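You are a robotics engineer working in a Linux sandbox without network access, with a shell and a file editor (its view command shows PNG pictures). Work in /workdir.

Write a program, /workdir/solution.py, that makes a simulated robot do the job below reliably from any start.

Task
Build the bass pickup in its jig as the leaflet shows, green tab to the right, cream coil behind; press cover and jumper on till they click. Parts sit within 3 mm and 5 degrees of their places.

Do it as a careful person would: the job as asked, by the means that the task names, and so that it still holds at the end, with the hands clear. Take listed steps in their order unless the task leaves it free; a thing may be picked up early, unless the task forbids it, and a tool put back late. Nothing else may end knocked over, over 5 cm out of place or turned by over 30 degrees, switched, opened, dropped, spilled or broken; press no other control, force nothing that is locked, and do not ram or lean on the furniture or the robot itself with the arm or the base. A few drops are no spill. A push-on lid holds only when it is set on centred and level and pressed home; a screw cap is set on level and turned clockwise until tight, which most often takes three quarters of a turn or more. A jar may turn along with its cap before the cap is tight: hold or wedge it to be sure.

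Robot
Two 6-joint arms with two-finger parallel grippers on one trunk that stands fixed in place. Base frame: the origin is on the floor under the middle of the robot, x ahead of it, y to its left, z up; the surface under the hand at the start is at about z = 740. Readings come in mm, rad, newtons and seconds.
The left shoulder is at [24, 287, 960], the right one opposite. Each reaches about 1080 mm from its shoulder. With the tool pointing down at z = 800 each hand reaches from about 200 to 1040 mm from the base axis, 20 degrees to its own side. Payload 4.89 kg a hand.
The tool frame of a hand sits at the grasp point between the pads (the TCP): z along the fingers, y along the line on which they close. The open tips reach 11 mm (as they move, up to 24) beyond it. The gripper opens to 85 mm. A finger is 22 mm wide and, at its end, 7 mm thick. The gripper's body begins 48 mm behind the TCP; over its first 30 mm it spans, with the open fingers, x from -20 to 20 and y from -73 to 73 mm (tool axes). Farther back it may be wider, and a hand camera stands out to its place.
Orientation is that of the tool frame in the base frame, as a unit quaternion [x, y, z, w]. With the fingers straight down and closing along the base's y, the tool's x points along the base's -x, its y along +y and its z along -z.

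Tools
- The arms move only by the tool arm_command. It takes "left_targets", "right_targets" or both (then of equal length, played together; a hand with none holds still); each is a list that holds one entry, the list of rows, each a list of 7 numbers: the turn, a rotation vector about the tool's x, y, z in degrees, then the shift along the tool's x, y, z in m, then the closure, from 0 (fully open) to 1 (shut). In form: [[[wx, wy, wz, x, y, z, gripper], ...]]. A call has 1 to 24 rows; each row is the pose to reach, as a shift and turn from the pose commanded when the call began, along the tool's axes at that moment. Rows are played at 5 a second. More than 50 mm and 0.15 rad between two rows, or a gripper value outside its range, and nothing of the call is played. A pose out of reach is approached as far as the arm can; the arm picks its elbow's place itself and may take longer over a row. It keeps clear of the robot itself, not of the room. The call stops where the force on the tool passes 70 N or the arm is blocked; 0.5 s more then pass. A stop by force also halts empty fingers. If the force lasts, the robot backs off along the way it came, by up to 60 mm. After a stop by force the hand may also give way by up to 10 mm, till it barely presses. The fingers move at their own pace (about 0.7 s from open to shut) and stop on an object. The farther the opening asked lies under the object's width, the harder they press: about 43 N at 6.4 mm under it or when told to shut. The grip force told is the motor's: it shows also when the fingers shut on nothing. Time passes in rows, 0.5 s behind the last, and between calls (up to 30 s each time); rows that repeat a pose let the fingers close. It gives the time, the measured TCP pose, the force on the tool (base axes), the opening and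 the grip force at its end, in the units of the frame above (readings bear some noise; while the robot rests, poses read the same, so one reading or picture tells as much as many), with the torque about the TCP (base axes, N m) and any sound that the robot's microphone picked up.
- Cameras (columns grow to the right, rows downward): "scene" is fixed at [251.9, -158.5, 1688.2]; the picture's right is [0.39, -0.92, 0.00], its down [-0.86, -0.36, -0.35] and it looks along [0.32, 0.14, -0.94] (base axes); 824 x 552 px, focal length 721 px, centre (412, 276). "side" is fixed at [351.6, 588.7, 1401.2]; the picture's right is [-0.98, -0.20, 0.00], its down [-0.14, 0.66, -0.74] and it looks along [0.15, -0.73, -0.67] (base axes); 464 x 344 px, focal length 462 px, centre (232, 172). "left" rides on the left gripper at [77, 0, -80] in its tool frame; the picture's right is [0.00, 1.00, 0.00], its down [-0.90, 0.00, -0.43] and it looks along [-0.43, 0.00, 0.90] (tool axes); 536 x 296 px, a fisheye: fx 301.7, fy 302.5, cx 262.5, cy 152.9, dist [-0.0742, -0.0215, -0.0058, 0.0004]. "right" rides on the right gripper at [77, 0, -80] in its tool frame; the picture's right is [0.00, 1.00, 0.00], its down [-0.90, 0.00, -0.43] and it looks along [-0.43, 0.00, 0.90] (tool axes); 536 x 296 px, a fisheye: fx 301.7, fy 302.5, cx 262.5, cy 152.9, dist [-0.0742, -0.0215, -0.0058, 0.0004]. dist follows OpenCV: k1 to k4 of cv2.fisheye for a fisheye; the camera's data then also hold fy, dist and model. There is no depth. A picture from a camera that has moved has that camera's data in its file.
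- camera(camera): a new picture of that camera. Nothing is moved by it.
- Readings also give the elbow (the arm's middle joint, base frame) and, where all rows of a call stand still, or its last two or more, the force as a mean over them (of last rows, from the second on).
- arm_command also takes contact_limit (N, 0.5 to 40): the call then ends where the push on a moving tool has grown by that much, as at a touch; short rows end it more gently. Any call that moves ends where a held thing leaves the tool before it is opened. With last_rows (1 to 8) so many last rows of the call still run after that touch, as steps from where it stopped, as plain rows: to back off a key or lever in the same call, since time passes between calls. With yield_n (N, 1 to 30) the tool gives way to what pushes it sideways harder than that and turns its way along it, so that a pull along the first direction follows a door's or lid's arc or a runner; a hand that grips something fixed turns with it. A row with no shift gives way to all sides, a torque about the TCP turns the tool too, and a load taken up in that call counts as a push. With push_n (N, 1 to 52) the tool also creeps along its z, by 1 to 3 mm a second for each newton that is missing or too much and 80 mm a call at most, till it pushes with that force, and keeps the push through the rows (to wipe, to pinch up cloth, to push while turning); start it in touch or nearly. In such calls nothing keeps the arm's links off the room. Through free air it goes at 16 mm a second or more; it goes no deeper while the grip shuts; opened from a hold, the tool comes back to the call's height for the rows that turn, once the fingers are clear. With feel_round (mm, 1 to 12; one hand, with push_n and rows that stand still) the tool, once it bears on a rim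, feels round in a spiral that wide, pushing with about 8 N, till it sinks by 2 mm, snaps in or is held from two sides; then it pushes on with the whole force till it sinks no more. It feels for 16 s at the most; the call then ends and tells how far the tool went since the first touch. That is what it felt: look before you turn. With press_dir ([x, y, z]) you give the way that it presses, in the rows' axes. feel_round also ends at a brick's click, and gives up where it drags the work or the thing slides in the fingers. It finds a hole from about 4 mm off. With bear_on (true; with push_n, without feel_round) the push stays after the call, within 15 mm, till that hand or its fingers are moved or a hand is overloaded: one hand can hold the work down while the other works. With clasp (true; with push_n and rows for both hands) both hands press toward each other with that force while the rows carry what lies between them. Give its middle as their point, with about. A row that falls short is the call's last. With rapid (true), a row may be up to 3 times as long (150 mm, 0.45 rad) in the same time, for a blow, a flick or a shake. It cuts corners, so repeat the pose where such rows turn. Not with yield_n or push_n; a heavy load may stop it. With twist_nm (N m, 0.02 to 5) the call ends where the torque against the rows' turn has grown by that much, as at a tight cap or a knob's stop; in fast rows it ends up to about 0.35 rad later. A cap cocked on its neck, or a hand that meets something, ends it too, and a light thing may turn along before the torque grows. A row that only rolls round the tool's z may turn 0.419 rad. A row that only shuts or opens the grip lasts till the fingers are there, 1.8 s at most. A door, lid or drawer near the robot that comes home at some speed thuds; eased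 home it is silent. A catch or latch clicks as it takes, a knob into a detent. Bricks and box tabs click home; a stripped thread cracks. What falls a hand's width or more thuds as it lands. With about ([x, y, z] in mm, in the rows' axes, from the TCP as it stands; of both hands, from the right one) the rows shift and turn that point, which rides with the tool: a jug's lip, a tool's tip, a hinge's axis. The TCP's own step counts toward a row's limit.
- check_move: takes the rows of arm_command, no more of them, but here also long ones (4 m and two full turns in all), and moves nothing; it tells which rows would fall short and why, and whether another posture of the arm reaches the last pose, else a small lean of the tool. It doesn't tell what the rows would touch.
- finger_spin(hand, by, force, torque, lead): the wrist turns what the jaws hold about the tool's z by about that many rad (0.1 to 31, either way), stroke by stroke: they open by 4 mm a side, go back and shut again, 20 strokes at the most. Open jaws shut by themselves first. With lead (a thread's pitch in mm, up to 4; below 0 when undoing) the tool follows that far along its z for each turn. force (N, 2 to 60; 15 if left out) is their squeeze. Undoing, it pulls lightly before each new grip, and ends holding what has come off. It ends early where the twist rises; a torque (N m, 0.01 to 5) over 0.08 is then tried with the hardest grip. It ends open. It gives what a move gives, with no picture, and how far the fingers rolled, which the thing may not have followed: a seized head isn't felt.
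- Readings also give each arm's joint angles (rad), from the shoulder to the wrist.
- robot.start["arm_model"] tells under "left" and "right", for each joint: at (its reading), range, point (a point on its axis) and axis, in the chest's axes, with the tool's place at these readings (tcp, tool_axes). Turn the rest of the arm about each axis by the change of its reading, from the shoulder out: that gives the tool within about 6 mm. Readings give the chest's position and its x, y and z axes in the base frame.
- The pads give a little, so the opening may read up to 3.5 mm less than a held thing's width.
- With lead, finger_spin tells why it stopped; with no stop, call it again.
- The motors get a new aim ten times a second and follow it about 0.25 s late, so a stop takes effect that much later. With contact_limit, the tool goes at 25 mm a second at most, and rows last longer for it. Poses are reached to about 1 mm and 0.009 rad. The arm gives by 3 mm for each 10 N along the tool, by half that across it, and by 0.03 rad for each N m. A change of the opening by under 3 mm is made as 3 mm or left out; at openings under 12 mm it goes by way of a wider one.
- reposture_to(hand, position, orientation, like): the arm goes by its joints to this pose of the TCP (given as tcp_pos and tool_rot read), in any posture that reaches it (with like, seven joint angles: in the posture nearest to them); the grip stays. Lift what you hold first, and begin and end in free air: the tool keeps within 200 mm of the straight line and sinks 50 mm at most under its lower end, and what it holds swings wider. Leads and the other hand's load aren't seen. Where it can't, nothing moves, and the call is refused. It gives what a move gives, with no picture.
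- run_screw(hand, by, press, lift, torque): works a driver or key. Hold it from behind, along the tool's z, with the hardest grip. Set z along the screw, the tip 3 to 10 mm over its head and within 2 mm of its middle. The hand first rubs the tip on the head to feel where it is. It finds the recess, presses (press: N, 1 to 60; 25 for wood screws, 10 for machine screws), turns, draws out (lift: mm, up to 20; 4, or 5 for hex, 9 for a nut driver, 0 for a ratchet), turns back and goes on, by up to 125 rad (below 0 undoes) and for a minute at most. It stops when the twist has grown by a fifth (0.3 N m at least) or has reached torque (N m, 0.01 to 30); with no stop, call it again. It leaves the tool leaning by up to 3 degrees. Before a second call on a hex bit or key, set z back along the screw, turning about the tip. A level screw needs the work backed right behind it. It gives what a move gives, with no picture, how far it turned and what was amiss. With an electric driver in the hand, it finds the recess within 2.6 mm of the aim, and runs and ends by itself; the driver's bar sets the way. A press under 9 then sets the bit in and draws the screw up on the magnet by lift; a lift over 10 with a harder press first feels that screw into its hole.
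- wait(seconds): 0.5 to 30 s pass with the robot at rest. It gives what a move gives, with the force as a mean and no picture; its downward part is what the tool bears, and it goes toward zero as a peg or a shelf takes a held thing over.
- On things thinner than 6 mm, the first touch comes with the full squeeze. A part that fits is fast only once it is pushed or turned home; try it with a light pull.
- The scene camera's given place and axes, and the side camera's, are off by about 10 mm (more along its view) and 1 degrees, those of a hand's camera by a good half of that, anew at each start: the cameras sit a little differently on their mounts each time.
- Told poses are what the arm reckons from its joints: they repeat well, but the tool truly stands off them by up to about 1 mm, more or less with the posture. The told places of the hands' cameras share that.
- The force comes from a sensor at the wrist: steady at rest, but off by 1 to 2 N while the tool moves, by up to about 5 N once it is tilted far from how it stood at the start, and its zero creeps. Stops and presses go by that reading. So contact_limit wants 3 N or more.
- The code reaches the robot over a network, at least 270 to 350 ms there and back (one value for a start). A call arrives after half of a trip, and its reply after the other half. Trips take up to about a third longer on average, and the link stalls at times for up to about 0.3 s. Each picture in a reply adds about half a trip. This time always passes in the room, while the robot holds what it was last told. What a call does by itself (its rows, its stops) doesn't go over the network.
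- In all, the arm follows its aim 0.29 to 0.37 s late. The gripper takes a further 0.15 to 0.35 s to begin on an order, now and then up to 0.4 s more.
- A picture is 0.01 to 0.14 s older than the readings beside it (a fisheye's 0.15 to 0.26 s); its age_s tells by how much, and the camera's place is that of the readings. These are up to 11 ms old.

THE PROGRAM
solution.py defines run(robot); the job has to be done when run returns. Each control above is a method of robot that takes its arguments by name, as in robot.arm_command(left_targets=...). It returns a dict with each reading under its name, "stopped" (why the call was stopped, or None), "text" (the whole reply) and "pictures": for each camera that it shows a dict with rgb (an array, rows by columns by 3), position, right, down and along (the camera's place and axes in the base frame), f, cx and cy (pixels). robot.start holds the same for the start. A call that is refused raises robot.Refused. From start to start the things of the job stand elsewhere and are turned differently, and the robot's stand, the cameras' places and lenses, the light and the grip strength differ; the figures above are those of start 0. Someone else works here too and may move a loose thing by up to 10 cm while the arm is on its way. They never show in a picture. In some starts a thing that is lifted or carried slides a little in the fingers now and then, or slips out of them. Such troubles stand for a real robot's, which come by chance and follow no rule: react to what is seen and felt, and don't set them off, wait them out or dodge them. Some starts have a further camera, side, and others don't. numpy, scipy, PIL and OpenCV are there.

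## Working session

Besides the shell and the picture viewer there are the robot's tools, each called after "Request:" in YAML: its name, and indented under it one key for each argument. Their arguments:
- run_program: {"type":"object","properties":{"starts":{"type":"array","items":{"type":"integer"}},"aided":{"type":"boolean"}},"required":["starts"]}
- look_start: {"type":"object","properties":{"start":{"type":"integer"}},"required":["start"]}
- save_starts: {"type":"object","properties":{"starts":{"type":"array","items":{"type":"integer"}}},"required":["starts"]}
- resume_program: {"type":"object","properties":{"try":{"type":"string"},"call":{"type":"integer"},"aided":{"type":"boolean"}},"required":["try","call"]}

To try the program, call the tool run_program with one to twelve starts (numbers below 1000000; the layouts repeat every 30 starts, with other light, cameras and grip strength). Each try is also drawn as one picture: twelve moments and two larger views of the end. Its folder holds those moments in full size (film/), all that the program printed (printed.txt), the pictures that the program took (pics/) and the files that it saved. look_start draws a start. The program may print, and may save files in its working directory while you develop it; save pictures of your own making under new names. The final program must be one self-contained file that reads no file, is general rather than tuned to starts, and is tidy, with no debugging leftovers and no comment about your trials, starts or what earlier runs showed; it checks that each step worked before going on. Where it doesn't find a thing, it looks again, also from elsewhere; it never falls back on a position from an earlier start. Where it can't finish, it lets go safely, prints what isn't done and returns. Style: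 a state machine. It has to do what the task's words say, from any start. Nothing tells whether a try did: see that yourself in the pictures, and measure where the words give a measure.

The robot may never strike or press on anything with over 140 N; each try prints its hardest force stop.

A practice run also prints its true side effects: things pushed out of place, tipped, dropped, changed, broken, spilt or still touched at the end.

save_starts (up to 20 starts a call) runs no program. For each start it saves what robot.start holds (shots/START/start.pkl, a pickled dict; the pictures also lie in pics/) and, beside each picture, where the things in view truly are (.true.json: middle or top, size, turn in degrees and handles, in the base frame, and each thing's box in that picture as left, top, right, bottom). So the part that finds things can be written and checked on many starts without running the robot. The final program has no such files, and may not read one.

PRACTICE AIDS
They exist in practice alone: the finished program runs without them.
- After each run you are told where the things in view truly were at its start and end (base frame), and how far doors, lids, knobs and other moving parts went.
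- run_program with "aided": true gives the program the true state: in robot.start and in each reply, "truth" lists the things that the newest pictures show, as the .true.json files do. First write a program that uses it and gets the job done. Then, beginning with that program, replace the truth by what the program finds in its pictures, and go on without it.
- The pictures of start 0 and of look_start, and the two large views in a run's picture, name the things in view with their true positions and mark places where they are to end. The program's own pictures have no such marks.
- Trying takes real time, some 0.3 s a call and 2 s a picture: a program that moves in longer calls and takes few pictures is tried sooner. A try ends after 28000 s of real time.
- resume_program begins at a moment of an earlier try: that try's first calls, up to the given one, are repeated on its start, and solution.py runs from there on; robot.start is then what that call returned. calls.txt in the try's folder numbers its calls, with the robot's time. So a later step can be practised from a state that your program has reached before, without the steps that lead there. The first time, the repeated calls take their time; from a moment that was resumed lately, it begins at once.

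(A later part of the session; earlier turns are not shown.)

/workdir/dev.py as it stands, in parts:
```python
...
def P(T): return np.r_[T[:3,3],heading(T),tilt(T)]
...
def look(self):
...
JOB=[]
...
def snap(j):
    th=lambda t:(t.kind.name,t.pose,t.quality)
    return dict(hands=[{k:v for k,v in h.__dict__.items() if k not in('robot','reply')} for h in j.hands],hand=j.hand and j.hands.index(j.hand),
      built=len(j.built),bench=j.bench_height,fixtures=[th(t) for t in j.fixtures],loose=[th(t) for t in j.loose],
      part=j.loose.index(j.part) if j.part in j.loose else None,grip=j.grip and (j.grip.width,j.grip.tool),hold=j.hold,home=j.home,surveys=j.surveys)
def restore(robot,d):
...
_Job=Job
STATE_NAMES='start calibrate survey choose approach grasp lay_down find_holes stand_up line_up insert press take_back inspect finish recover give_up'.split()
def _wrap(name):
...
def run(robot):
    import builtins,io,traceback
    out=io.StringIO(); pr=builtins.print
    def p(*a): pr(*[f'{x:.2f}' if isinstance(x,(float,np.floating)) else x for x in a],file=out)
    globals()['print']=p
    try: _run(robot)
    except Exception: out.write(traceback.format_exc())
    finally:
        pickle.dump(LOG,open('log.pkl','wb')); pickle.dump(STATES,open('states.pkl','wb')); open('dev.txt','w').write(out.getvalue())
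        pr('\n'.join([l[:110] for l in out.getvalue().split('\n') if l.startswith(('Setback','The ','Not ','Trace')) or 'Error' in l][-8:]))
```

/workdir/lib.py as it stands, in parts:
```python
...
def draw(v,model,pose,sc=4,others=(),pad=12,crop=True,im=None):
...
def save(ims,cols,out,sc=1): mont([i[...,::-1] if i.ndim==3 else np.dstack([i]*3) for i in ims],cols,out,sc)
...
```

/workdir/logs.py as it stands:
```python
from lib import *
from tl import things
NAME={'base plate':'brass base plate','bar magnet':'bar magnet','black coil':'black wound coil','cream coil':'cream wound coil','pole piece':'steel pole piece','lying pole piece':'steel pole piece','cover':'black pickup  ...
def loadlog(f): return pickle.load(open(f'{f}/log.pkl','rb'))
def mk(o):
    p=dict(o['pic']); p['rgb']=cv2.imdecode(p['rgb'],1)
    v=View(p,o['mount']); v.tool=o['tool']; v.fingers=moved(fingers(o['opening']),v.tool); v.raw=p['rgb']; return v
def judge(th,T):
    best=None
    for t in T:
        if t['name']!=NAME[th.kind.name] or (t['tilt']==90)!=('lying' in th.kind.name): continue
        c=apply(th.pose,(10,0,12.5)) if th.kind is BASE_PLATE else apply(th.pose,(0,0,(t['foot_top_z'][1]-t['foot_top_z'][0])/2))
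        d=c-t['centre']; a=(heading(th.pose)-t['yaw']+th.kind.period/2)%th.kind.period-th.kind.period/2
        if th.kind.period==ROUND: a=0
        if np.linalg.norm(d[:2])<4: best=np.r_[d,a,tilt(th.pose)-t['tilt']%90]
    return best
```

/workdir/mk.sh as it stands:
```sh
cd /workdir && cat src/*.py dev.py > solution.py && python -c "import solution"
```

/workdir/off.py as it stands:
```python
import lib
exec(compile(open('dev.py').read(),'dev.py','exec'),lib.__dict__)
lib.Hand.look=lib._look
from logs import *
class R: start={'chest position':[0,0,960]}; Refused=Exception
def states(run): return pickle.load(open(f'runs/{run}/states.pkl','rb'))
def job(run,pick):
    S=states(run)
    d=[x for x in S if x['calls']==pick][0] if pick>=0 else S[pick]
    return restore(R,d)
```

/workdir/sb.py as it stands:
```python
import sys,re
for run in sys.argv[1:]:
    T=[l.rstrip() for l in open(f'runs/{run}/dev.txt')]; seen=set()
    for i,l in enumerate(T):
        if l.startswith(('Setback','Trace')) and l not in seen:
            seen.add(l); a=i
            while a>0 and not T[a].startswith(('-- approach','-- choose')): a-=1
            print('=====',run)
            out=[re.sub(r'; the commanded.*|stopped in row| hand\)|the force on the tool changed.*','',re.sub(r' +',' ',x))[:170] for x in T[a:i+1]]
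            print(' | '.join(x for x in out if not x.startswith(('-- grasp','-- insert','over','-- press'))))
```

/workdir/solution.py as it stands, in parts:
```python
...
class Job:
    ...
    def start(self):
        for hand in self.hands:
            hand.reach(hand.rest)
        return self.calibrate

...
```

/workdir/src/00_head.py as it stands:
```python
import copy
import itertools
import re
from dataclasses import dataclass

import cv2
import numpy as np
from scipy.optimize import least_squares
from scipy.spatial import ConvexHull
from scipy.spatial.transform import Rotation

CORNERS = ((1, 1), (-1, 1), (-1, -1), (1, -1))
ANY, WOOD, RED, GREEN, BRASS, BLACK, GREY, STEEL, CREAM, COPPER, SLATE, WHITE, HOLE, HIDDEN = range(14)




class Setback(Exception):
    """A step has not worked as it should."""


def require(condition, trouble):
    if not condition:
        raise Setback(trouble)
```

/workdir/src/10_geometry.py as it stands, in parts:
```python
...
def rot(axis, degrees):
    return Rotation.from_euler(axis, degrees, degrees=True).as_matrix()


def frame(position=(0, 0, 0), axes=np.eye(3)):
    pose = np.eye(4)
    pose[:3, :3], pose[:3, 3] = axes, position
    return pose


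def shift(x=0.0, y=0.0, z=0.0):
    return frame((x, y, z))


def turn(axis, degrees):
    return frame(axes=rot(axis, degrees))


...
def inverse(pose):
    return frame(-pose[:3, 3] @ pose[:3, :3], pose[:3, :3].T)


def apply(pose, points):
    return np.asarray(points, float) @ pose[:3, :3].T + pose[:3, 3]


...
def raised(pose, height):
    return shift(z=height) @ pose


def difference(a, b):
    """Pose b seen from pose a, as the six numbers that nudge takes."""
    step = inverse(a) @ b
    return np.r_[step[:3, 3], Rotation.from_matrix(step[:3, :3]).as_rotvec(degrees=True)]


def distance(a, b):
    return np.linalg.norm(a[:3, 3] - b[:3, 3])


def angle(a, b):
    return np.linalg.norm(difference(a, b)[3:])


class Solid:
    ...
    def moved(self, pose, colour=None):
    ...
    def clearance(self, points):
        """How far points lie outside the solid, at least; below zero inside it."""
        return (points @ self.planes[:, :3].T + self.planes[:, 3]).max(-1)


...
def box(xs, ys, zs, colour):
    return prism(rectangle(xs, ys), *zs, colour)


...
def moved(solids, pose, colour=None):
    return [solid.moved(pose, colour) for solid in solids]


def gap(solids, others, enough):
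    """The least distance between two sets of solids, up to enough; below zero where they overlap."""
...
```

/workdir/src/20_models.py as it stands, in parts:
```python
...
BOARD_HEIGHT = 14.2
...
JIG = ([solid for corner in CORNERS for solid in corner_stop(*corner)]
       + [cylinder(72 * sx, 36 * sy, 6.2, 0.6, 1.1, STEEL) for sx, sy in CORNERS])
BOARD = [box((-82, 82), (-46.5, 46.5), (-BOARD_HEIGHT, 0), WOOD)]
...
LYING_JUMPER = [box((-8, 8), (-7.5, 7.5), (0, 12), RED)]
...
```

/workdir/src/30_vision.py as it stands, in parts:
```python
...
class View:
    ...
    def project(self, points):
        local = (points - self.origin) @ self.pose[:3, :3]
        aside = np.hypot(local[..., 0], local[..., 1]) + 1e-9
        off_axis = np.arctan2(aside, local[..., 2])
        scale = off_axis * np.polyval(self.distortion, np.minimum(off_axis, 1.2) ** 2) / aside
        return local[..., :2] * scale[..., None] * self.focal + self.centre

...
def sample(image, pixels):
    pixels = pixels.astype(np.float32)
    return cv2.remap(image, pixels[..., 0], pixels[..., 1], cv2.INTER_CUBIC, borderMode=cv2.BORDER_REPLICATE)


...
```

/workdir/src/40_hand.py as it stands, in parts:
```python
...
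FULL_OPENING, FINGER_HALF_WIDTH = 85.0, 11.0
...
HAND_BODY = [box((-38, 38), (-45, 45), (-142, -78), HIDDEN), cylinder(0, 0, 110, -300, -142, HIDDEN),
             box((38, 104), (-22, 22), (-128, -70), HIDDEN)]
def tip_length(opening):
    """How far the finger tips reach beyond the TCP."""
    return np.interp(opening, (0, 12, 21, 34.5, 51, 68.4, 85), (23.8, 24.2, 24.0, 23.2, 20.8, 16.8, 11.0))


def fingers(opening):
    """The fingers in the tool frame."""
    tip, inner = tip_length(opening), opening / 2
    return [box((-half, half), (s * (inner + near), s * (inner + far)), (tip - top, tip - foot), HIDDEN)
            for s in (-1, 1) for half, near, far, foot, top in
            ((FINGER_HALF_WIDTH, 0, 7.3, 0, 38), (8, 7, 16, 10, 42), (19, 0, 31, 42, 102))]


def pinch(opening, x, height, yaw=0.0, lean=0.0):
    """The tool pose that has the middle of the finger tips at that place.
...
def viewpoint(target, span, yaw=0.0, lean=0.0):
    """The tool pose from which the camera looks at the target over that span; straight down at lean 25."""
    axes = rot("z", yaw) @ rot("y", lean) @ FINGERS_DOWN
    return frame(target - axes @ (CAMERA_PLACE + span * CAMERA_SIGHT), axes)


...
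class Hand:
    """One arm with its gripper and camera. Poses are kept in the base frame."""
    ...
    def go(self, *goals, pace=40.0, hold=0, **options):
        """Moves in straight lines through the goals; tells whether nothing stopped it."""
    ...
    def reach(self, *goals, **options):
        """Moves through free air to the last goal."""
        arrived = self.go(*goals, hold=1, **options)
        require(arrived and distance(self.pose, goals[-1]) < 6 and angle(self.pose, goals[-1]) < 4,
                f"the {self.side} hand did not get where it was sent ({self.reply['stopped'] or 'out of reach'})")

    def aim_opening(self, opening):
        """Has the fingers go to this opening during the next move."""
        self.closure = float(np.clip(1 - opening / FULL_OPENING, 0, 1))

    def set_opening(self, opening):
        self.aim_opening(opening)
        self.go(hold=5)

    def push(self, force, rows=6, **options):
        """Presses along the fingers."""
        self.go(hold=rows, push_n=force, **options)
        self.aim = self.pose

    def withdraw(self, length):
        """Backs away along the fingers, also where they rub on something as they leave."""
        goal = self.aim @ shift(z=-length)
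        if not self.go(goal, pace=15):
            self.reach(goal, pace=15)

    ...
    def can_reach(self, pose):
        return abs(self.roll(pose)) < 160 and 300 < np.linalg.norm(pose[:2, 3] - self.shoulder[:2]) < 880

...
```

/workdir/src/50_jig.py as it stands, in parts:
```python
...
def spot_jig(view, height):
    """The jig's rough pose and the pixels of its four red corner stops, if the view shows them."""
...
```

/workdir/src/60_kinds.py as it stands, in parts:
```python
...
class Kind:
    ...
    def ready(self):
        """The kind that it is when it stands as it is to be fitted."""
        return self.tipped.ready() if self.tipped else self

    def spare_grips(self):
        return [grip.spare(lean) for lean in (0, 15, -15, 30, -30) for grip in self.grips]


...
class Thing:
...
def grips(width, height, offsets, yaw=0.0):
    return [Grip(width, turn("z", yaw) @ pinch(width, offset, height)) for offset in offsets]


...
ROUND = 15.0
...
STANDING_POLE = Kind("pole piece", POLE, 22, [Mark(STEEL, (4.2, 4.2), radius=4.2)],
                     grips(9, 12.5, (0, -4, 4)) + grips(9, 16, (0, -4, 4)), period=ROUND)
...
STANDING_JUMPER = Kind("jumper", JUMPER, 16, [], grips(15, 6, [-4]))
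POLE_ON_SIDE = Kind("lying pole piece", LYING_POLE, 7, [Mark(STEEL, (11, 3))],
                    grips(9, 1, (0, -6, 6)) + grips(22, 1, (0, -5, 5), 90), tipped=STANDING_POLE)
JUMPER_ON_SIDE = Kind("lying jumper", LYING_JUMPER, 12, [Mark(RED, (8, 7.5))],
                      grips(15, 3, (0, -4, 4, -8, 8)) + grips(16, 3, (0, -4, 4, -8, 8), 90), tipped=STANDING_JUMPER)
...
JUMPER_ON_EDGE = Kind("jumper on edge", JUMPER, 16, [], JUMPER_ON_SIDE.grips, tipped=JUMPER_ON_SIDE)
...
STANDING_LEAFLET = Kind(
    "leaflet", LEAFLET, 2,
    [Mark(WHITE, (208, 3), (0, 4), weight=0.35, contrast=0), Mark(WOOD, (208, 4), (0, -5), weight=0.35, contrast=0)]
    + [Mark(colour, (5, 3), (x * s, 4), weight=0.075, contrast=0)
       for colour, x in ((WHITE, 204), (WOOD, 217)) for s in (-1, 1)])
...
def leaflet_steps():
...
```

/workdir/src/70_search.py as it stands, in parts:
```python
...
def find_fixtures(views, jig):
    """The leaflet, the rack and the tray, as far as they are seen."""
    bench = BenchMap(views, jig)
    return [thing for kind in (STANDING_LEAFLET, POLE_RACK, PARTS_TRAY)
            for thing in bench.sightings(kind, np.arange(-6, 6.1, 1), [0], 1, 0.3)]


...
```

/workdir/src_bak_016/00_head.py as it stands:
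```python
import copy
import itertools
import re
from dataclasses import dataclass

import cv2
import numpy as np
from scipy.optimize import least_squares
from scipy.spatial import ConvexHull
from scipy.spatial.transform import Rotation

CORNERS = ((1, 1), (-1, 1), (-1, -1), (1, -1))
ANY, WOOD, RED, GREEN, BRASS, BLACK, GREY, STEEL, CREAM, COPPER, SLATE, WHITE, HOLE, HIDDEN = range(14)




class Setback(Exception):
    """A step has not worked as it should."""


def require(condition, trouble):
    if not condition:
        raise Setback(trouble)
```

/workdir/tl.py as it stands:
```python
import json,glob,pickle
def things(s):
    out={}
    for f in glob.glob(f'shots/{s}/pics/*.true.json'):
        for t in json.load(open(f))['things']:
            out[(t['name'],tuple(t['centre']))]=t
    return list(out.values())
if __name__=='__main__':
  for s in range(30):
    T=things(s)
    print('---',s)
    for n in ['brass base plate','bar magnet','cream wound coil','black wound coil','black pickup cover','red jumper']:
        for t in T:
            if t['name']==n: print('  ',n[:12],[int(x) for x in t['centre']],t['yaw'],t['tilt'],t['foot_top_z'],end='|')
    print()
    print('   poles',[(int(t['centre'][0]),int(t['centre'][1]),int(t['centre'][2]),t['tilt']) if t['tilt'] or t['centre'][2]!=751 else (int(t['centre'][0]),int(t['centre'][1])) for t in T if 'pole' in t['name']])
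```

```bash
cd /workdir && cat > src/80_job.py <<'E'


# ---------------------------------------------------------------- tipping a part, and the jumper's holes

PICK_LEAN = 55.0


def tipping(kind):
    """How a part is tipped onto its +x end: the grip's width, the tool's pose before, and the hold afterward."""
    half_length, width = kind.tipped.top / 2, kind.tipped.grips[0].width
    half_thickness = kind.tipped.model[0].rings[0][:, 0].max()
    before = pinch(width, half_length - 8.4, 9.7, 180, PICK_LEAN)
    return width, before, inverse(before) @ shift(half_length, 0, half_thickness) @ turn("y", -90)


def face_viewpoint(pose):
    """The tool pose for a close, low look at the lying jumper's +x face."""
    return pose @ raised(viewpoint(np.array([8, 0, 6.0]), 65, 180, PICK_LEAN - 90), 24)


def hole_contrast(view, pose):
    """How much darker the lying jumper's +x face is where its two holes would be."""
    across, up = np.meshgrid(np.arange(-7, 7.01, 0.25), np.arange(2, 10.01, 0.25))
    points = apply(pose, np.dstack([np.full_like(up, 8), across, up]))
    face = np.log(sample(view.rgb[..., 0], view.project(points)) + 12)
    dips = cv2.GaussianBlur(face, (0, 0), 7) - cv2.GaussianBlur(face, (0, 0), 2.5)
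    return max(min(dips[row, column - 12], dips[row, column + 12]) for row in range(11, 22) for column in range(25, 32))


def jumper_guesses(pose):
    """The ways in which the jumper may rest at that place, beginning with the one that the pose tells."""
    return [Thing(kind, pose @ turn("z", degrees)) for kind in (JUMPER_ON_SIDE, JUMPER_ON_EDGE) for degrees in (0, 90)]


# ---------------------------------------------------------------- the job

SPARE_OPENING = 7.0
MOST_SETBACKS = 9           # in any one step of the leaflet
NEIGHBOURS_SPACE = box((-600, -345), (-300, 300), (-15, 84), HIDDEN)


def hand_solids(opening, tool):
    return moved(fingers(opening) + HAND_BODY, tool)


class Job:
    """The state machine. Each state is a method that returns the next state."""

    def __init__(self, robot):
        self.hands = [Hand(robot, side) for side in ("left", "right")]
        self.hand = None                    # the hand at work; the other one rests
        self.steps, self.built = leaflet_steps(), []
        self.bench_height = robot.start["chest position"][2] - 220.0
        self.fixtures, self.loose = [], []
        self.missed, self.blocked = [], []  # things that were not where they seemed; tool poses that met something
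        self.part = self.grip = None
        self.hold = self.home = None        # the held part in the tool frame; the tool's pose with the part seated
        self.surveys = self.setbacks = 0

    # ---- what is where

    def assembly(self, steps=None):
        return [solid for step in (self.built if steps is None else steps)
                for solid in moved(step.kind.model, step.seat)]

    def obstacles(self):
        """All that the hand has to keep off, but for the part in work."""
        things = [thing for thing in self.fixtures + self.loose if thing is not self.part]
        return ([solid for thing in things for solid in thing.solids()]
                + moved(JIG + BOARD + self.assembly() + [NEIGHBOURS_SPACE], self.hand.jig))

    def supports(self, thing):
        """The heights of all that the thing may rest on where it lies."""
        ground = moved(BOARD, self.hand.jig) + [solid for fixture in self.fixtures for solid in fixture.solids()]
        return [self.hand.jig[2, 3] - BOARD_HEIGHT] + [
            solid.rings[1][0, 2] for solid in ground
            if solid.clearance(np.r_[thing.pose[:2, 3], solid.middle[2]]) < thing.kind.model[0].radius]

    def doubts(self, thing):
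        return sum(miss.kind.ready() is thing.kind.ready() and distance(miss.pose, thing.pose) < 12
                   for miss in self.missed)

    def expect(self, found, trouble):
        """Raises a setback, and remembers the place, if the part in work was not found there."""
        if not found:
            self.missed.append(copy.copy(self.part))
            raise Setback(f"the {self.part.kind.name} {trouble}")

    def find_again(self, guesses, views, reach):
        """Takes the guess that best agrees with the views for the part in work."""
        found = max((refine(guess, views, self.supports(guess), reach) for guess in guesses),
                    key=lambda thing: thing.quality)
        self.expect(found.quality > 0.35, "is not at its place")
        self.part.kind, self.part.pose = found.kind, found.pose

    def hand_toward(self, y):
        return self.hands[0 if y > 0 else 1]

    def clear_spot(self, solids):
        """A pose on the bench with room for these solids either way round; best before the jig and mid-way between the arms."""
        bench, obstacles = self.hand.jig @ shift(z=-BOARD_HEIGHT), self.obstacles()
        solids = solids + moved(solids, turn("z", 180))
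        places = sorted(itertools.product(range(-120, 241, 20), range(-115, 21, 15)),
                        key=lambda place: np.hypot(apply(bench, (*place, 0))[1], 2 * (place[1] + 100)))
        best, most = None, -np.inf
        for place in places:
            room = gap(moved(solids, bench @ shift(*place)), obstacles, 6)
            if room > most:
                best, most = bench @ shift(*place), room
            if most >= 6:
                break
        return best

    def plan_grip(self, hand, spare=False, keep_roll=None):
        """Chooses the grip that has the most room around it, and tells that room."""
        part = self.part
        obstacles = [solid for solid in self.obstacles() if solid.clearance(part.pose[:3, 3]) < 200]
        choices = part.kind.spare_grips() if spare else part.kind.grips
        best, room_of_best, most = None, -np.inf, -np.inf
        for degrees, (rank, grip) in itertools.product(np.arange(0, 360, part.kind.period), enumerate(choices)):
            pose = part.pose @ turn("z", degrees)
            tool = pose @ grip.tool
            if hand.can_reach(tool) and not any(distance(tool, b) < 4 and angle(tool, b) < 20 for b in self.blocked):
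                room = gap(hand_solids(grip.width + SPARE_OPENING, tool), obstacles, 5)
                roll = hand.roll(tool) - (-90 * hand.sign if keep_roll is None else keep_roll)
                merit = room + 4 * min(room - 1, 0) - 0.1 * rank - abs(roll) / (300 if keep_roll is None else 30)
                if merit > most:
                    best, room_of_best, most = (pose, grip), room, merit
        if best:
            part.pose, self.grip = best
        return room_of_best

    # ---- moving

    def use(self, hand):
        if self.hand not in (None, hand):
            self.travel(self.hand.rest)
        self.hand = hand

    def travel(self, goal):
        """Goes over all that lies on the bench and short of the leaflet, with a held part level."""
        farthest = self.hand.jig[0, 3] + 45 if self.hand.jig is not None else np.inf
        lean = np.degrees(np.arcsin(self.hold[0, 2])) if self.holding() else 0
        self.hand.travel(goal, self.bench_height + 95, farthest, lean)

    def hover(self):
        """The tool pose over the chosen grip."""
        tool = self.part.pose @ self.grip.tool
        return raised(tool, max(30, self.bench_height + 72 - tool[2, 3]))

    def holding(self):
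        return self.hold is not None and self.hand.opening > 5

    def close_on(self, width, tool):
        """Comes down along the fingers onto the tool pose, and grips."""
        hand = self.hand
        hand.go(tool @ shift(z=-20), tool, pace=4, contact_limit=6)
        if distance(hand.pose, tool) > 2.5:
            self.blocked.append(tool)
            raise Setback(f"the fingers met something on their way to the {self.part.kind.name}")
        hand.set_opening(0)
        gripped = -5 < hand.opening - width < 2.5
        if not gripped:
            hand.set_opening(width + SPARE_OPENING)
        self.expect(gripped, "is not between the fingers")

    def let_go(self, lift):
        hand = self.hand
        hand.set_opening(hand.opening + 6)
        self.hold = None
        hand.withdraw(lift)

    def put_down(self, needs=()):
        """Sets the held part on a clear spot, which also has room for what it needs there."""
        hand, part = self.hand, self.part
        spot = self.clear_spot([*part.kind.model, *hand_solids(hand.opening + 6, inverse(self.hold)), *needs])
        pose = min((spot, spot @ turn("z", 180)), key=lambda pose: abs(hand.roll(pose @ inverse(self.hold))))
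        tool = pose @ inverse(self.hold)
        self.travel(raised(tool, 20))
        require(self.holding(), f"the {part.kind.name} slipped out")
        hand.go(raised(tool, -2), pace=2, contact_limit=4)
        self.let_go(30)
        part.pose = pose

    def detour(self, reason):
        """Counts a way round as a setback, so that the job can't go in circles."""
        self.setbacks += 1
        require(self.setbacks < MOST_SETBACKS, reason)

    # ---- states: getting ready

    def start(self):
        for hand in self.hands:
            hand.reach(hand.rest)
        return self.calibrate

    def calibrate(self):
        """Measures a camera's place on its hand by the empty jig, and the jig's height by touch."""
        self.use(next(hand for hand in self.hands if hand.jig is None))
        hand, height = self.hand, self.bench_height + BOARD_HEIGHT
        hand.aim_opening(FULL_OPENING)
        for place in ((620, 30), (520, 30), (620, 170), (620, -110), (720, 30)):
            self.travel(viewpoint(np.array([*place, height]), 330))
            if spotted := spot_jig(hand.look(), height):
                break
        require(spotted, "the jig is not in view")
        views = []
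        for yaw, offset, span in ((90, 20, 190), (90, -10, 270), (0, -30, 200), (0, 30, 190), (-90, 20, 190),
                                  (-90, -10, 270)):
            yaw = yaw * hand.sign + self.setbacks % 3 * 7
            self.travel(viewpoint(spotted[0][:3, 3] + rot("z", yaw) @ (offset, 0, 0), span, yaw))
            views.append(hand.look())
        hand.mount, jig = calibrate(views, height, 3)
        hand.aim_opening(17)
        touch = frame(jig[:3, 3]) @ pinch(17, 0, 0, -90 * hand.sign)
        hand.reach(raised(touch, 12))
        require(not hand.go(raised(touch, -8), pace=1.5, contact_limit=4), "the jig's board was not felt")
        height = hand.pose[2, 3] - tip_length(hand.opening)
        hand.reach(raised(touch, 30))
        require(abs(height - jig[2, 3]) < 6, "something lies on the jig")
        hand.mount, hand.jig = calibrate(views, height, 0.02)
        self.bench_height = height - BOARD_HEIGHT
        return self.calibrate if any(hand.jig is None for hand in self.hands) else self.survey

    def survey(self):
        """Looks over the whole bench, each time from other places, and lists what lies there."""
        views, aside = [], ((0, 0), (30, 30), (-30, -20))[self.surveys % 3]
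        for hand in sorted(self.hands, key=lambda other: other is not self.hand):
            self.use(hand)
            hand.aim_opening(FULL_OPENING)
            for x, y in ((75, 0), (225, 0), (225, -100), (75, -100), (75, -200), (225, -200)):
                self.travel(viewpoint(apply(hand.jig, (aside[0] - x * hand.sign, aside[1] + y, 256)), 0, 0, 5))
                views.append(hand.look())
        self.surveys += 1
        jig = self.hand.jig
        self.fixtures = self.fixtures or find_fixtures(views, jig)
        hidden = [solid for thing in self.fixtures if thing.kind is STANDING_LEAFLET for solid in thing.solids()]
        hidden += moved(JIG + self.assembly(), jig)
        self.loose = find_parts(views, jig, [step.kind for step in self.steps], hidden, self.doubts)
        return self.choose

    # ---- states: fetching a part

    def choose(self):
        """Picks the part for the next step and the hand for it. Where it is hemmed in, it or a neighbour is moved first."""
        if not self.steps:
            return self.finish
        kind = self.steps[0].kind
        parts = [thing for thing in self.loose if thing.kind.ready() is kind]
        require(parts, f"no {kind.name} is in view")
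        parts.sort(key=lambda thing: (self.doubts(thing), thing.kind is not kind,
                                      self.hand_toward(thing.pose[1, 3]) is not self.hand))
        neighbours = [thing for thing in self.loose
                      if thing not in parts and gap(thing.solids(), parts[0].solids(), 25) < 25]
        for things, spare, least_room in ((parts, False, 2), (parts, False, 0.5), (parts, True, 1),
                                          (neighbours, True, 1), (parts, True, -1.5)):
            for side, self.part in itertools.product((1, -1), things):
                hand = self.hand_toward(side * self.part.pose[1, 3])
                if self.plan_grip(hand, spare) > least_room:
                    self.use(hand)
                    return self.approach
        raise Setback(f"there is no room to grip the {kind.name}")

    def approach(self):
        """Finds the part anew from over its grip and from aside of that."""
        hand, part, obstacles, hover = self.hand, self.part, self.obstacles(), self.hover()
        hand.aim_opening(self.grip.width + 14)
        self.travel(max((raised(hover, 35) @ shift(*way) for way in ((-50, 0), (-20, 45), (-20, -45), (20, 0))),
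                        key=lambda pose: gap(hand_solids(self.grip.width + 14, pose), obstacles, 10)))
        views = [hand.look()]
        hand.reach(hover)
        views.append(hand.look())
        self.find_again(jumper_guesses(part.pose) if part.kind in (JUMPER_ON_SIDE, JUMPER_ON_EDGE) else [part], views, 9)
        if self.plan_grip(hand, not self.grip.fits, hand.roll(hover)) > (-0.5 if self.grip.fits else -2):
            return self.grasp
        self.detour(f"there is no room to grip the {part.kind.name}")
        return self.choose

    def grasp(self):
        hand, tool, hover = self.hand, self.part.pose @ self.grip.tool, self.hover()
        hand.aim_opening(self.grip.width + SPARE_OPENING)
        if angle(hover, hand.aim) > 25:
            self.travel(hover)
        hand.reach(hover)
        self.close_on(self.grip.width, tool)
        x, _, z = difference(hand.pose, tool)[:3]
        self.hold = shift(x, 0, z) @ inverse(self.grip.tool)
        if not self.grip.fits:
            return self.move_aside
        return self.lay_down if self.part.kind.tipped else self.line_up

    def move_aside(self):
        self.put_down()
        self.detour(f"there is no room to grip the {self.steps[0].kind.name}")
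        return self.choose

    # ---- states: standing a lying part up

    def lay_down(self):
        """Lays the part on a clear spot, pointing to the left or the right."""
        part = self.part
        width, before, hold = tipping(part.kind)
        self.put_down([solid for tool in (before, inverse(hold), part.kind.tipped.grips[0].tool)
                       for solid in hand_solids(width + SPARE_OPENING, tool)])
        if part.pose[1, 0] * (part.pose[1, 3] + 40 * self.hand.sign) < 0:
            part.pose = part.pose @ turn("z", 180)
        return self.tip if part.kind is POLE_ON_SIDE else self.examine

    def examine(self):
        """Looks at both ends of the jumper for its holes; without them, it lies crosswise or on a narrow face."""
        hand, part, laid = self.hand, self.part, self.part.pose
        hand.aim_opening(FULL_OPENING)
        views = []
        for degrees in (0, 180):
            self.travel(face_viewpoint(laid @ turn("z", degrees)))
            views.append(hand.look())
        lengthwise, *others = jumper_guesses(laid)
        lengthwise = refine(lengthwise, views, self.supports(part), 12)
        ends = [lengthwise.pose, lengthwise.pose @ turn("z", 180)]
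        contrasts = [hole_contrast(view, end) for view, end in zip(views, ends)]
        if lengthwise.quality > 0.35 and max(contrasts) > 0.09:
            part.kind, part.pose = JUMPER_ON_SIDE, ends[np.argmax(contrasts)]
            return self.tip
        self.find_again(others, views, 12)
        self.detour("the jumper's holes are not in view")
        if part.kind is JUMPER_ON_EDGE and angle(laid, part.pose) < 45:
            return self.tip
        require(self.plan_grip(hand) > -0.5, "there is no room to grip the jumper")
        return self.grasp

    def tip(self):
        """Grips the part with the hand leaning one way, and leans it the other way to set the part on its end.

        The fingers first point to their arm's own side, which keeps the wrist high and over the bench.
        """
        self.use(self.hand_toward(self.part.pose[1, 0]))
        hand, part = self.hand, self.part
        width, before, hold = tipping(part.kind)
        hand.aim_opening(width + 14)
        self.travel(raised(part.pose @ before, 30))
        part.pose, match = fit(part.kind.model, part.pose, [hand.look()], (4, 4, 0.1, 0.02, 0.02, 8), 12)
        self.expect(match > 0.3, "is not at its place")
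        hand.reach(part.pose @ before @ shift(z=-30))
        self.close_on(width, part.pose @ before)
        self.hold, part.kind = hold, part.kind.tipped
        tool = part.pose @ inverse(hold)
        hand.reach(raised(hand.aim, 25), raised(tool, 25), raised(tool, 10))
        require(self.holding(), f"the {part.kind.name} slipped out")
        hand.go(raised(tool, -3), pace=1.5, contact_limit=4)
        self.let_go(35)
        return self.choose

    # ---- states: fitting a part

    def check_hold(self, view):
        """Measures how the part sits in the fingers."""
        kind, guess = self.part.kind, view.tool @ self.hold
        require(self.holding(), f"the {kind.name} slipped out")
        spin = 0.01 if kind.period == ROUND else 0.5
        pose, match = fit(kind.model, guess, [view], (2, 0.4, 0.2, 0.3, 0.2, spin), 8)
        if kind is STANDING_POLE and match < 0.55:
            return  # a pole's bright top does not stand out against every ground
        require(match > 0.35 and distance(guess, pose) < 2.5, f"the {kind.name} has slid in the fingers")
        self.hold = inverse(view.tool) @ pose

    def measure_stack(self, view, guides):
        """The plate's pose as these fitted parts show it, or the jig's while it is empty."""
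        jig = self.hand.jig
        hidden = moved(self.part.kind.model, view.tool @ self.hold, HIDDEN)
        hidden += moved(self.assembly([step for step in self.built if step not in guides]), jig)
        if guides:
            hidden += moved(JIG, jig)
        pose, match = fit(self.assembly(guides) or JIG, jig, [view], (0.6, 0.6, 0.1, 0.02, 0.02, 0.4), 4, hidden)
        return pose if match > 0.3 else jig

    def line_up(self):
        """Carries the part over its seat, and finds by sight the tool pose at which it is home."""
        hand, step = self.hand, self.steps[0]
        around = moved(self.assembly() + JIG, hand.jig)

        def merit(seat):
            tool = raised(hand.jig @ seat @ inverse(self.hold), step.release)
            return gap(hand_solids(self.grip.width + 6, tool), around, 1.5), -abs(hand.roll(tool))

        seat = max([step.seat] + [step.seat @ turn("z", 180)] * (step.kind.period < 360), key=merit)
        self.travel(raised(hand.jig @ seat @ inverse(self.hold), step.entry + 20))
        self.check_hold(hand.look())
        hand.reach(raised(hand.jig @ seat @ inverse(self.hold), step.entry + 6))
        view = hand.look()
        self.check_hold(view)
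        self.home = self.measure_stack(view, [step.guide] if step.guide else self.built) @ seat @ inverse(self.hold)
        return self.insert

    def insert(self):
        """Lowers the part; where it catches on an edge, feels round for the way in."""
        hand, step = self.hand, self.steps[0]

        def seated():
            return hand.pose[2, 3] - self.home[2, 3] < step.release + step.play or step.clicks and hand.clicked

        hand.clicked = False
        hand.reach(raised(self.home, step.entry + 4))
        hand.reach(raised(self.home, step.entry + 2))
        hand.go(raised(self.home, step.release or -1.5), pace=2, contact_limit=8)
        for radius in (2, 4):
            if not seated():
                hand.push(10, feel_round=radius)
        require(seated(), f"the {step.kind.name} does not go onto its seat")
        self.home = hand.pose
        self.let_go(22)
        return self.press

    def press(self):
        """Presses the part home with the finger tips, and feels that it is at its height."""
        hand, step = self.hand, self.steps[0]
        tool = min((hand.jig @ step.seat @ turn("z", degrees) @ step.press.tool for degrees in (0, 180)),
                   key=lambda pose: angle(pose, hand.aim))
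        hand.set_opening(step.press.width)
        hand.reach(raised(tool, hand.aim[2, 3] - tool[2, 3]))
        hand.go(raised(tool, -4), pace=2, contact_limit=5)
        for force in (15, 25, 35, 45, 52) * step.clicks:
            if not hand.clicked:
                hand.push(force)
        height = hand.pose[2, 3] - tool[2, 3]
        hand.withdraw(22)
        require(height > -2.5, f"the {step.kind.name} is not on its seat")
        if height > 1.5 or step.clicks and not hand.clicked:
            return self.take_back
        self.built.append(self.steps.pop(0))
        self.loose.remove(self.part)
        self.setbacks, self.blocked = 0, []
        return self.choose

    def take_back(self):
        """Grips a part that has not gone home again, so that it can be fitted anew."""
        hand = self.hand
        hand.set_opening(self.grip.width + SPARE_OPENING)
        hand.reach(raised(self.home, hand.aim[2, 3] - self.home[2, 3]))
        self.close_on(self.grip.width, self.home)
        self.hold = inverse(self.grip.tool)
        raise Setback(f"the {self.part.kind.name} does not go home")

    # ---- states: the end, and setbacks

    def finish(self):
        self.use(None)
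        print("The pickup is built.")

    def recover(self):
        """Gets the hand free and clear; a part that it still holds is set down."""
        self.hand.withdraw(30)
        if set_down := self.holding():
            self.put_down()
            if self.part.kind is STANDING_JUMPER:
                self.part.kind = JUMPER_ON_EDGE
        self.hold = None
        if self.setbacks >= MOST_SETBACKS:
            return self.give_up
        if set_down:
            return self.choose
        return self.survey if all(hand.jig is not None for hand in self.hands) else self.calibrate

    def give_up(self):
        """Lowers what the hand holds till it rests on something, lets go and tells what is left."""
        print("Not done:", ", ".join(step.kind.name for step in self.steps) or "taking the hands away")
        with contextlib.suppress(Setback, self.hand.robot.Refused):
            if self.holding():
                self.hand.go(raised(self.hand.aim, self.bench_height - self.hand.aim[2, 3]), pace=4, contact_limit=4)
                self.let_go(30)
            self.use(None)


def run(robot):
    job = Job(robot)
    state = job.start
    while state:
        try:
            state = state()
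        except (Setback, robot.Refused) as trouble:
            print("Setback:", trouble)
            job.setbacks += 1
            state = job.recover if job.setbacks <= MOST_SETBACKS else job.give_up
E
python - <<'E'
def sub(path, old, new):
    s=open(path).read()
    assert old in s, (path, old)
    open(path,'w').write(s.replace(old,new,1))
sub('src/80_job.py','''        for hand in self.hands:
            hand.reach(hand.rest)
''','''        for self.hand in reversed(self.hands):
            self.hand.reach(self.hand.rest)
''')
sub('src/00_head.py','import copy\n','import contextlib\nimport copy\n')
sub('dev.py',"lay_down find_holes stand_up","move_aside lay_down examine tip")
sub('dev.py',"JOB=[]\n",'''JOB=[]
import sys
_fit=fit
def fit(model,guess,views,spreads,reach=8,others=()):
    r=_fit(model,guess,views,spreads,reach,others); who=sys._getframe(1).f_code.co_name
    if who in('check_hold','measure_stack','tip'): print(who[-5:],difference(guess,r[0]),r[1])
    return r
_refine=refine
def refine(thing,views,supports,reach):
    r=_refine(thing,views,supports,reach)
    if reach>6: print('refine',r.kind.name,difference(thing.pose,r.pose),r.quality)
    return r
_hc=hole_contrast
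def hole_contrast(v,p):
    r=_hc(v,p); print('holes',r); return r
_play=Hand._play
def play(self,poses,**o):
    r=_play(self,poses,**o); j=JOB[0]; f=sys._getframe(1); names=[]
    while f and len(names)<6: names.append(f.f_code.co_name); f=f.f_back
    if o and j.steps:
        st=j.steps[0]
        if 'insert' in names: print('felt' if 'push_n' in o else 'down',self.pose[2,3]-j.home[2,3]-st.release,difference(j.home,self.pose),self.force,self.reply['stopped'])
        elif 'press' in names: print('push' if 'push_n' in o else 'touch',o.get('push_n',''),self.pose[2,3]-(self.jig@st.seat@st.press.tool)[2,3],self.force,self.clicked)
    return r
Hand._play=play
_so=Hand.set_opening
def so(self,o):
    _so(self,o)
    if o==0 and sys._getframe(1).f_code.co_name=='close_on': print('grip',self.opening)
Hand.set_opening=so
_det=Job.detour
def det(self,reason): print('Detour',reason); _det(self,reason)
Job.detour=det
_fp=find_parts
def find_parts(*a):
    r=_fp(*a); print('found',', '.join(f'{t.kind.name[:5]} {t.quality:.2f}' for t in r)); return r
''')
sub('dev.py',"grip=j.grip and (j.grip.width,j.grip.tool)","grip=j.grip and (j.grip.width,j.grip.tool,j.grip.fits)")
sub('dev.py',"if l.startswith(('Setback','The ','Not ','Trace'))","if l.startswith(('Setback','Detour','The ','Not ','Trace'))")
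sub('sb.py',"('Setback','Trace')","('Setback','Trace','Detour')")
E
sh mk.sh && cat > t20.py <<'E'
from off import *
lib.__dict__['print']=lambda *a:None
for run in ('016_start4','016_start10','016_start13'):
    S=states(run); d=[x for x in S if x['state']=='choose'][-1]
    j=restore(R,d); j.use=lambda h:setattr(j,'hand',h); lib.JOB[:]=[j]
    t0=time.time()
    try: r=j.choose()
    except Setback as e: r=e
    tool=j.part.pose@j.grip.tool
    print(run,r,j.part.kind.name,j.hand.side,j.grip.fits,j.grip.width,P(tool),'lean',np.degrees(np.arcsin(inverse(j.grip.tool)[0,2])),j.plan_grip(j.hand,not j.grip.fits),time.time()-t0)
    j.hold=inverse(j.grip.tool); t0=time.time()
    s=j.clear_spot([*j.part.kind.model,*hand_solids(j.grip.width+6,j.grip.tool)]); print('  spot',P(inverse(j.hand.jig)@s),time.time()-t0)
E
python t20.py
```

```text
016_start4 <bound method _wrap.<locals>.g of <lib.Job object at 0x7f4ce109bcb0>> lying jumper right True 16 [ 511.03  -51.97  771.35 -149.83  180.  ] lean 0.0 4.42969846588278 0.2282106876373291
  spot [  60.  -100.   -14.2    0.     0. ] 0.019998550415039062
016_start10 <bound method _wrap.<locals>.g of <lib.Job object at 0x7f4ce113f750>> base plate left True 25 [668.85 252.55 782.96  86.74 174.97] lean 0.0 4.958227430938791 0.030630111694335938
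  spot [ 180.  -100.   -14.2    0.     0. ] 1.9610590934753418
016_start13 <bound method _wrap.<locals>.g of <lib.Job object at 0x7f4ce113f110>> lying jumper right False 16 [ 775.22 -186.3   768.87  -91.3   165.  ] lean -14.999999999999998 5 0.7674381732940674
  spot [  60.  -100.   -14.2    0.     0. ] 0.02128005027770996
```

```bash
cd /workdir && cat > t21.py <<'E'
from logs import *
for f in sorted(glob.glob('runs/01[3-6]*')):
    try: L=loadlog(f)
    except Exception: continue
    S=[o for o in L if 'find_holes' in o['tags']]
    if len(S)<2: continue
    V=[mk(o) for o in S[:2]]; laid=S[0]['pose']; sup=[S[0]['jig'][2,3]-BOARD_HEIGHT]
    R=[refine(g,V,sup,12) for g in jumper_guesses(laid)]
    ends=[R[0].pose,R[0].pose@turn('z',180)]
    print(f,np.array([r.quality for r in R]),np.array([hole_contrast(v,e) for v,e in zip(V,ends)]),difference(laid,R[0].pose))
E
python t21.py
```

```text
runs/015_start26 [0.64 0.43 0.39 0.35] [-0.    0.26] [-3.   -0.53 -0.17  0.01 -0.    1.23]
runs/015_start3 [0.67 0.45 0.41 0.25] [ 0.23 -0.01] [-0.63  0.41  0.11 -0.    0.02 -0.32]
runs/016_start0 [0.77 0.49 0.36 0.28] [0.   0.27] [-0.07  0.75 -0.09 -0.   -0.   -0.59]
runs/016_start1 [0.67 0.52 0.36 0.29] [0.   0.41] [-0.02  0.56 -0.   -0.   -0.02 -1.42]
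runs/016_start11 [0.51 0.39 0.46 0.29] [0.   0.03] [-1.1   0.21 -0.05 -0.01 -0.   -0.4 ]
runs/016_start17 [0.56 0.44 0.3  0.24] [ 0.37 -0.  ] [-0.26  0.14 -0.05 -0.    0.03 -4.23]
runs/016_start19 [0.74 0.54 0.35 0.31] [-0.    0.33] [ 0.06 -0.08  0.03 -0.   -0.   -0.79]
runs/016_start2 [0.66 0.44 0.29 0.24] [0.01 0.25] [-0.12  0.4  -0.11 -0.01  0.    0.07]
runs/016_start24 [0.68 0.45 0.36 0.34] [ 0.31 -0.01] [ 0.43 -0.37  0.23  0.01  0.01  0.04]
runs/016_start6 [0.77 0.47 0.27 0.21] [0.18 0.  ] [ 1.47 -0.6  -0.17  0.    0.02 -0.6 ]
runs/016_start8 [0.61 0.56 0.25 0.34] [ 0.44 -0.01] [-0.34 -0.36  0.02 -0.    0.   -2.02]
```

```bash
cd /workdir && grep -h holes runs/016_start11/dev.txt; cat > t22.py <<'E'
from logs import *
ims=[]
for f in ('runs/016_start11','runs/016_start6','runs/016_start8'):
    L=loadlog(f)
    S=[o for o in L if 'find_holes' in o['tags']]
    V=[mk(o) for o in S[:2]]; laid=S[0]['pose']; sup=[S[0]['jig'][2,3]-BOARD_HEIGHT]
    r=refine(jumper_guesses(laid)[0],V,sup,12)
    print([t for t in S[0]['truth'] if 'jumper' in t['name']],P(r.pose))
    for v in V: ims.append(cv2.resize(draw(v,LYING_JUMPER,r.pose,sc=3,pad=25),(400,400)))
save(ims,3,'v/a.png')
E
python t22.py
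```

```text
-- find_holes lying jumper left call 365 t 739
holes [np.float32(0.0038650036), np.float32(0.05543232)]
[{'name': 'red jumper', 'centre': [535.0, -20.0, 746.0], 'size': [12.0, 15.0, 16.0], 'yaw': 90.0, 'tilt': 90, 'foot_top_z': [740.0, 752.0]}] [534.44 -21.79 739.27  89.77   0.  ]
[{'name': 'red jumper', 'centre': [484.0, 9.0, 746.0], 'size': [12.0, 15.0, 16.0], 'yaw': 90.0, 'tilt': 90, 'foot_top_z': [740.0, 752.0]}] [483.73   8.4  739.64 -90.66   0.  ]
[{'name': 'red jumper', 'centre': [485.0, 0.0, 746.0], 'size': [12.0, 15.0, 16.0], 'yaw': 90.0, 'tilt': 90, 'foot_top_z': [740.0, 752.0]}] [484.36   0.05 740.03 -91.84   0.  ]
```

View /workdir/v/a.png

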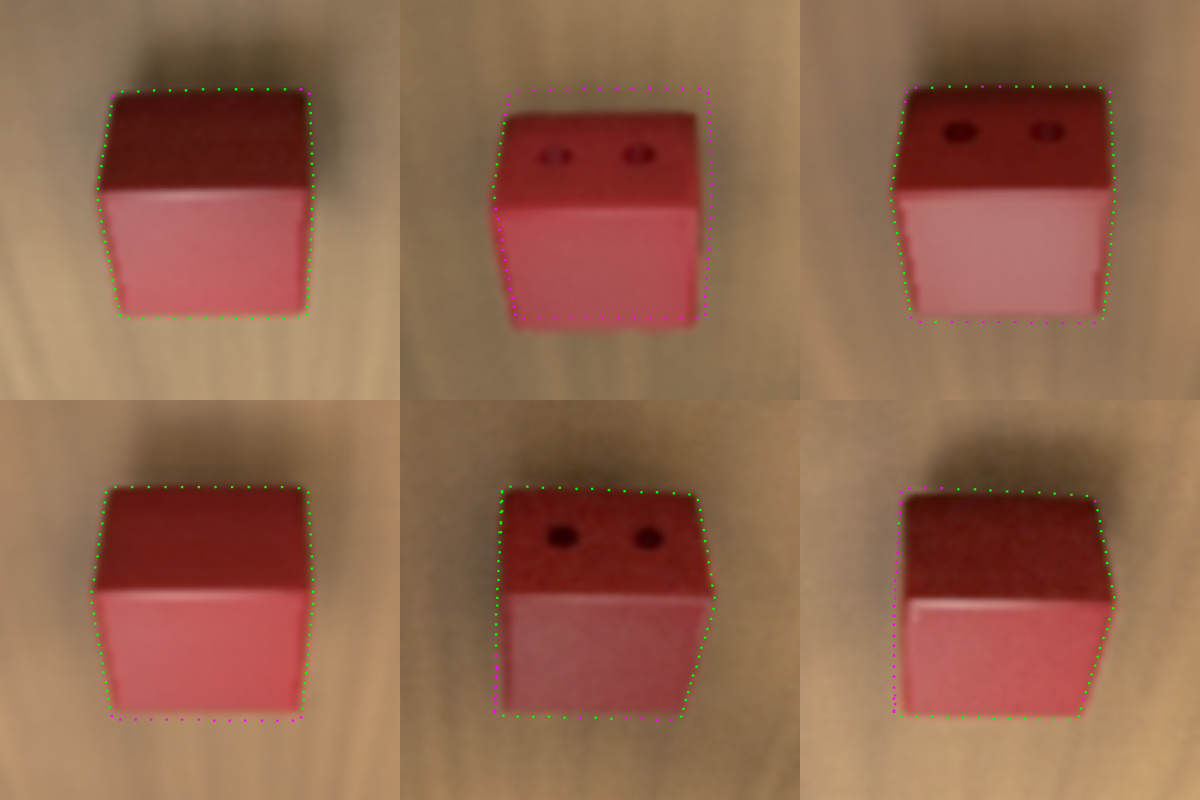

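```bash
cd /workdir && cat > t21.py <<'E'
from logs import *
for f in sorted(glob.glob('runs/01[3-6]*')):
    try: L=loadlog(f)
    except Exception: continue
    S=[o for o in L if 'find_holes' in o['tags']]
    if len(S)<2: continue
    V=[mk(o) for o in S[:2]]; laid=S[0]['pose']; sup=[S[0]['jig'][2,3]-BOARD_HEIGHT]
    out=[]
    for v,d in zip(V,(0,180)):
        g=laid@turn('z',d)
        p,m=fit(LYING_JUMPER,g,[v],(4,4,0.3,0.02,0.02,8),16)
        qs=[fit(t.kind.model,t.pose,[v],(4,4,0.3,0.02,0.02,8),16)[1] for t in jumper_guesses(g)]
        out.append(f'{difference(g,p)[[0,1,2,5]]} {np.array(qs)} h={hole_contrast(v,p):.2f}')
    print(f[5:],*out)
E
python t21.py
```

```text
015_start26 [-2.96 -0.32 -0.39 -0.35] [0.71 0.6  0.5  0.25] h=-0.00 [ 2.81  0.71 -0.54 -0.03] [0.78 0.63 0.55 0.42] h=0.26
015_start3 [-2.22  0.36 -0.55 -0.14] [0.92 0.64 0.56 0.26] h=0.23 [-0.78 -0.47 -0.34 -0.41] [0.81 0.59 0.51 0.39] h=-0.00
016_start0 [-0.3   0.6  -0.34  0.5 ] [0.84 0.6  0.55 0.4 ] h=0.00 [-0.1  -0.83 -0.31  0.01] [0.82 0.63 0.55 0.29] h=0.27
016_start1 [-0.44  0.28 -0.34  0.65] [0.8  0.61 0.53 0.4 ] h=0.00 [-0.43 -0.74 -0.42 -0.01] [0.79 0.62 0.48 0.29] h=0.41
016_start11 [-1.29  0.24 -0.26 -0.37] [0.86 0.57 0.51 0.36] h=0.00 [-1.8   0.39 -0.29 -0.06] [0.85 0.64 0.59 0.41] h=0.13
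016_start17 [-0.37 -0.33 -0.47 -0.29] [0.85 0.65 0.5  0.36] h=0.37 [ 0.14 -0.61 -0.44 -0.35] [0.83 0.63 0.45 0.35] h=-0.00
016_start19 [-0.52 -0.27 -0.4   0.44] [0.87 0.64 0.54 0.39] h=-0.00 [-0.63 -0.14 -0.49  0.65] [0.86 0.63 0.53 0.38] h=0.33
016_start2 [ 0.3   0.45 -0.43 -0.19] [0.81 0.62 0.51 0.28] h=0.01 [-0.02 -0.4  -0.41  0.06] [0.77 0.61 0.51 0.36] h=0.25
016_start24 [-0.99 -0.1  -0.34 -0.64] [0.88 0.59 0.52 0.34] h=0.31 [-2.13  0.69 -0.43 -0.08] [0.93 0.68 0.64 0.37] h=-0.01
016_start6 [ 1.23 -0.61 -0.46 -0.29] [0.84 0.61 0.51 0.27] h=0.18 [-1.8   0.58 -0.57 -0.41] [0.84 0.63 0.49 0.37] h=-0.00
016_start8 [-0.66 -0.63 -0.39 -0.02] [0.91 0.64 0.58 0.43] h=0.44 [-0.39 -0.09 -0.35 -0.81] [0.89 0.57 0.55 0.36] h=-0.01
```

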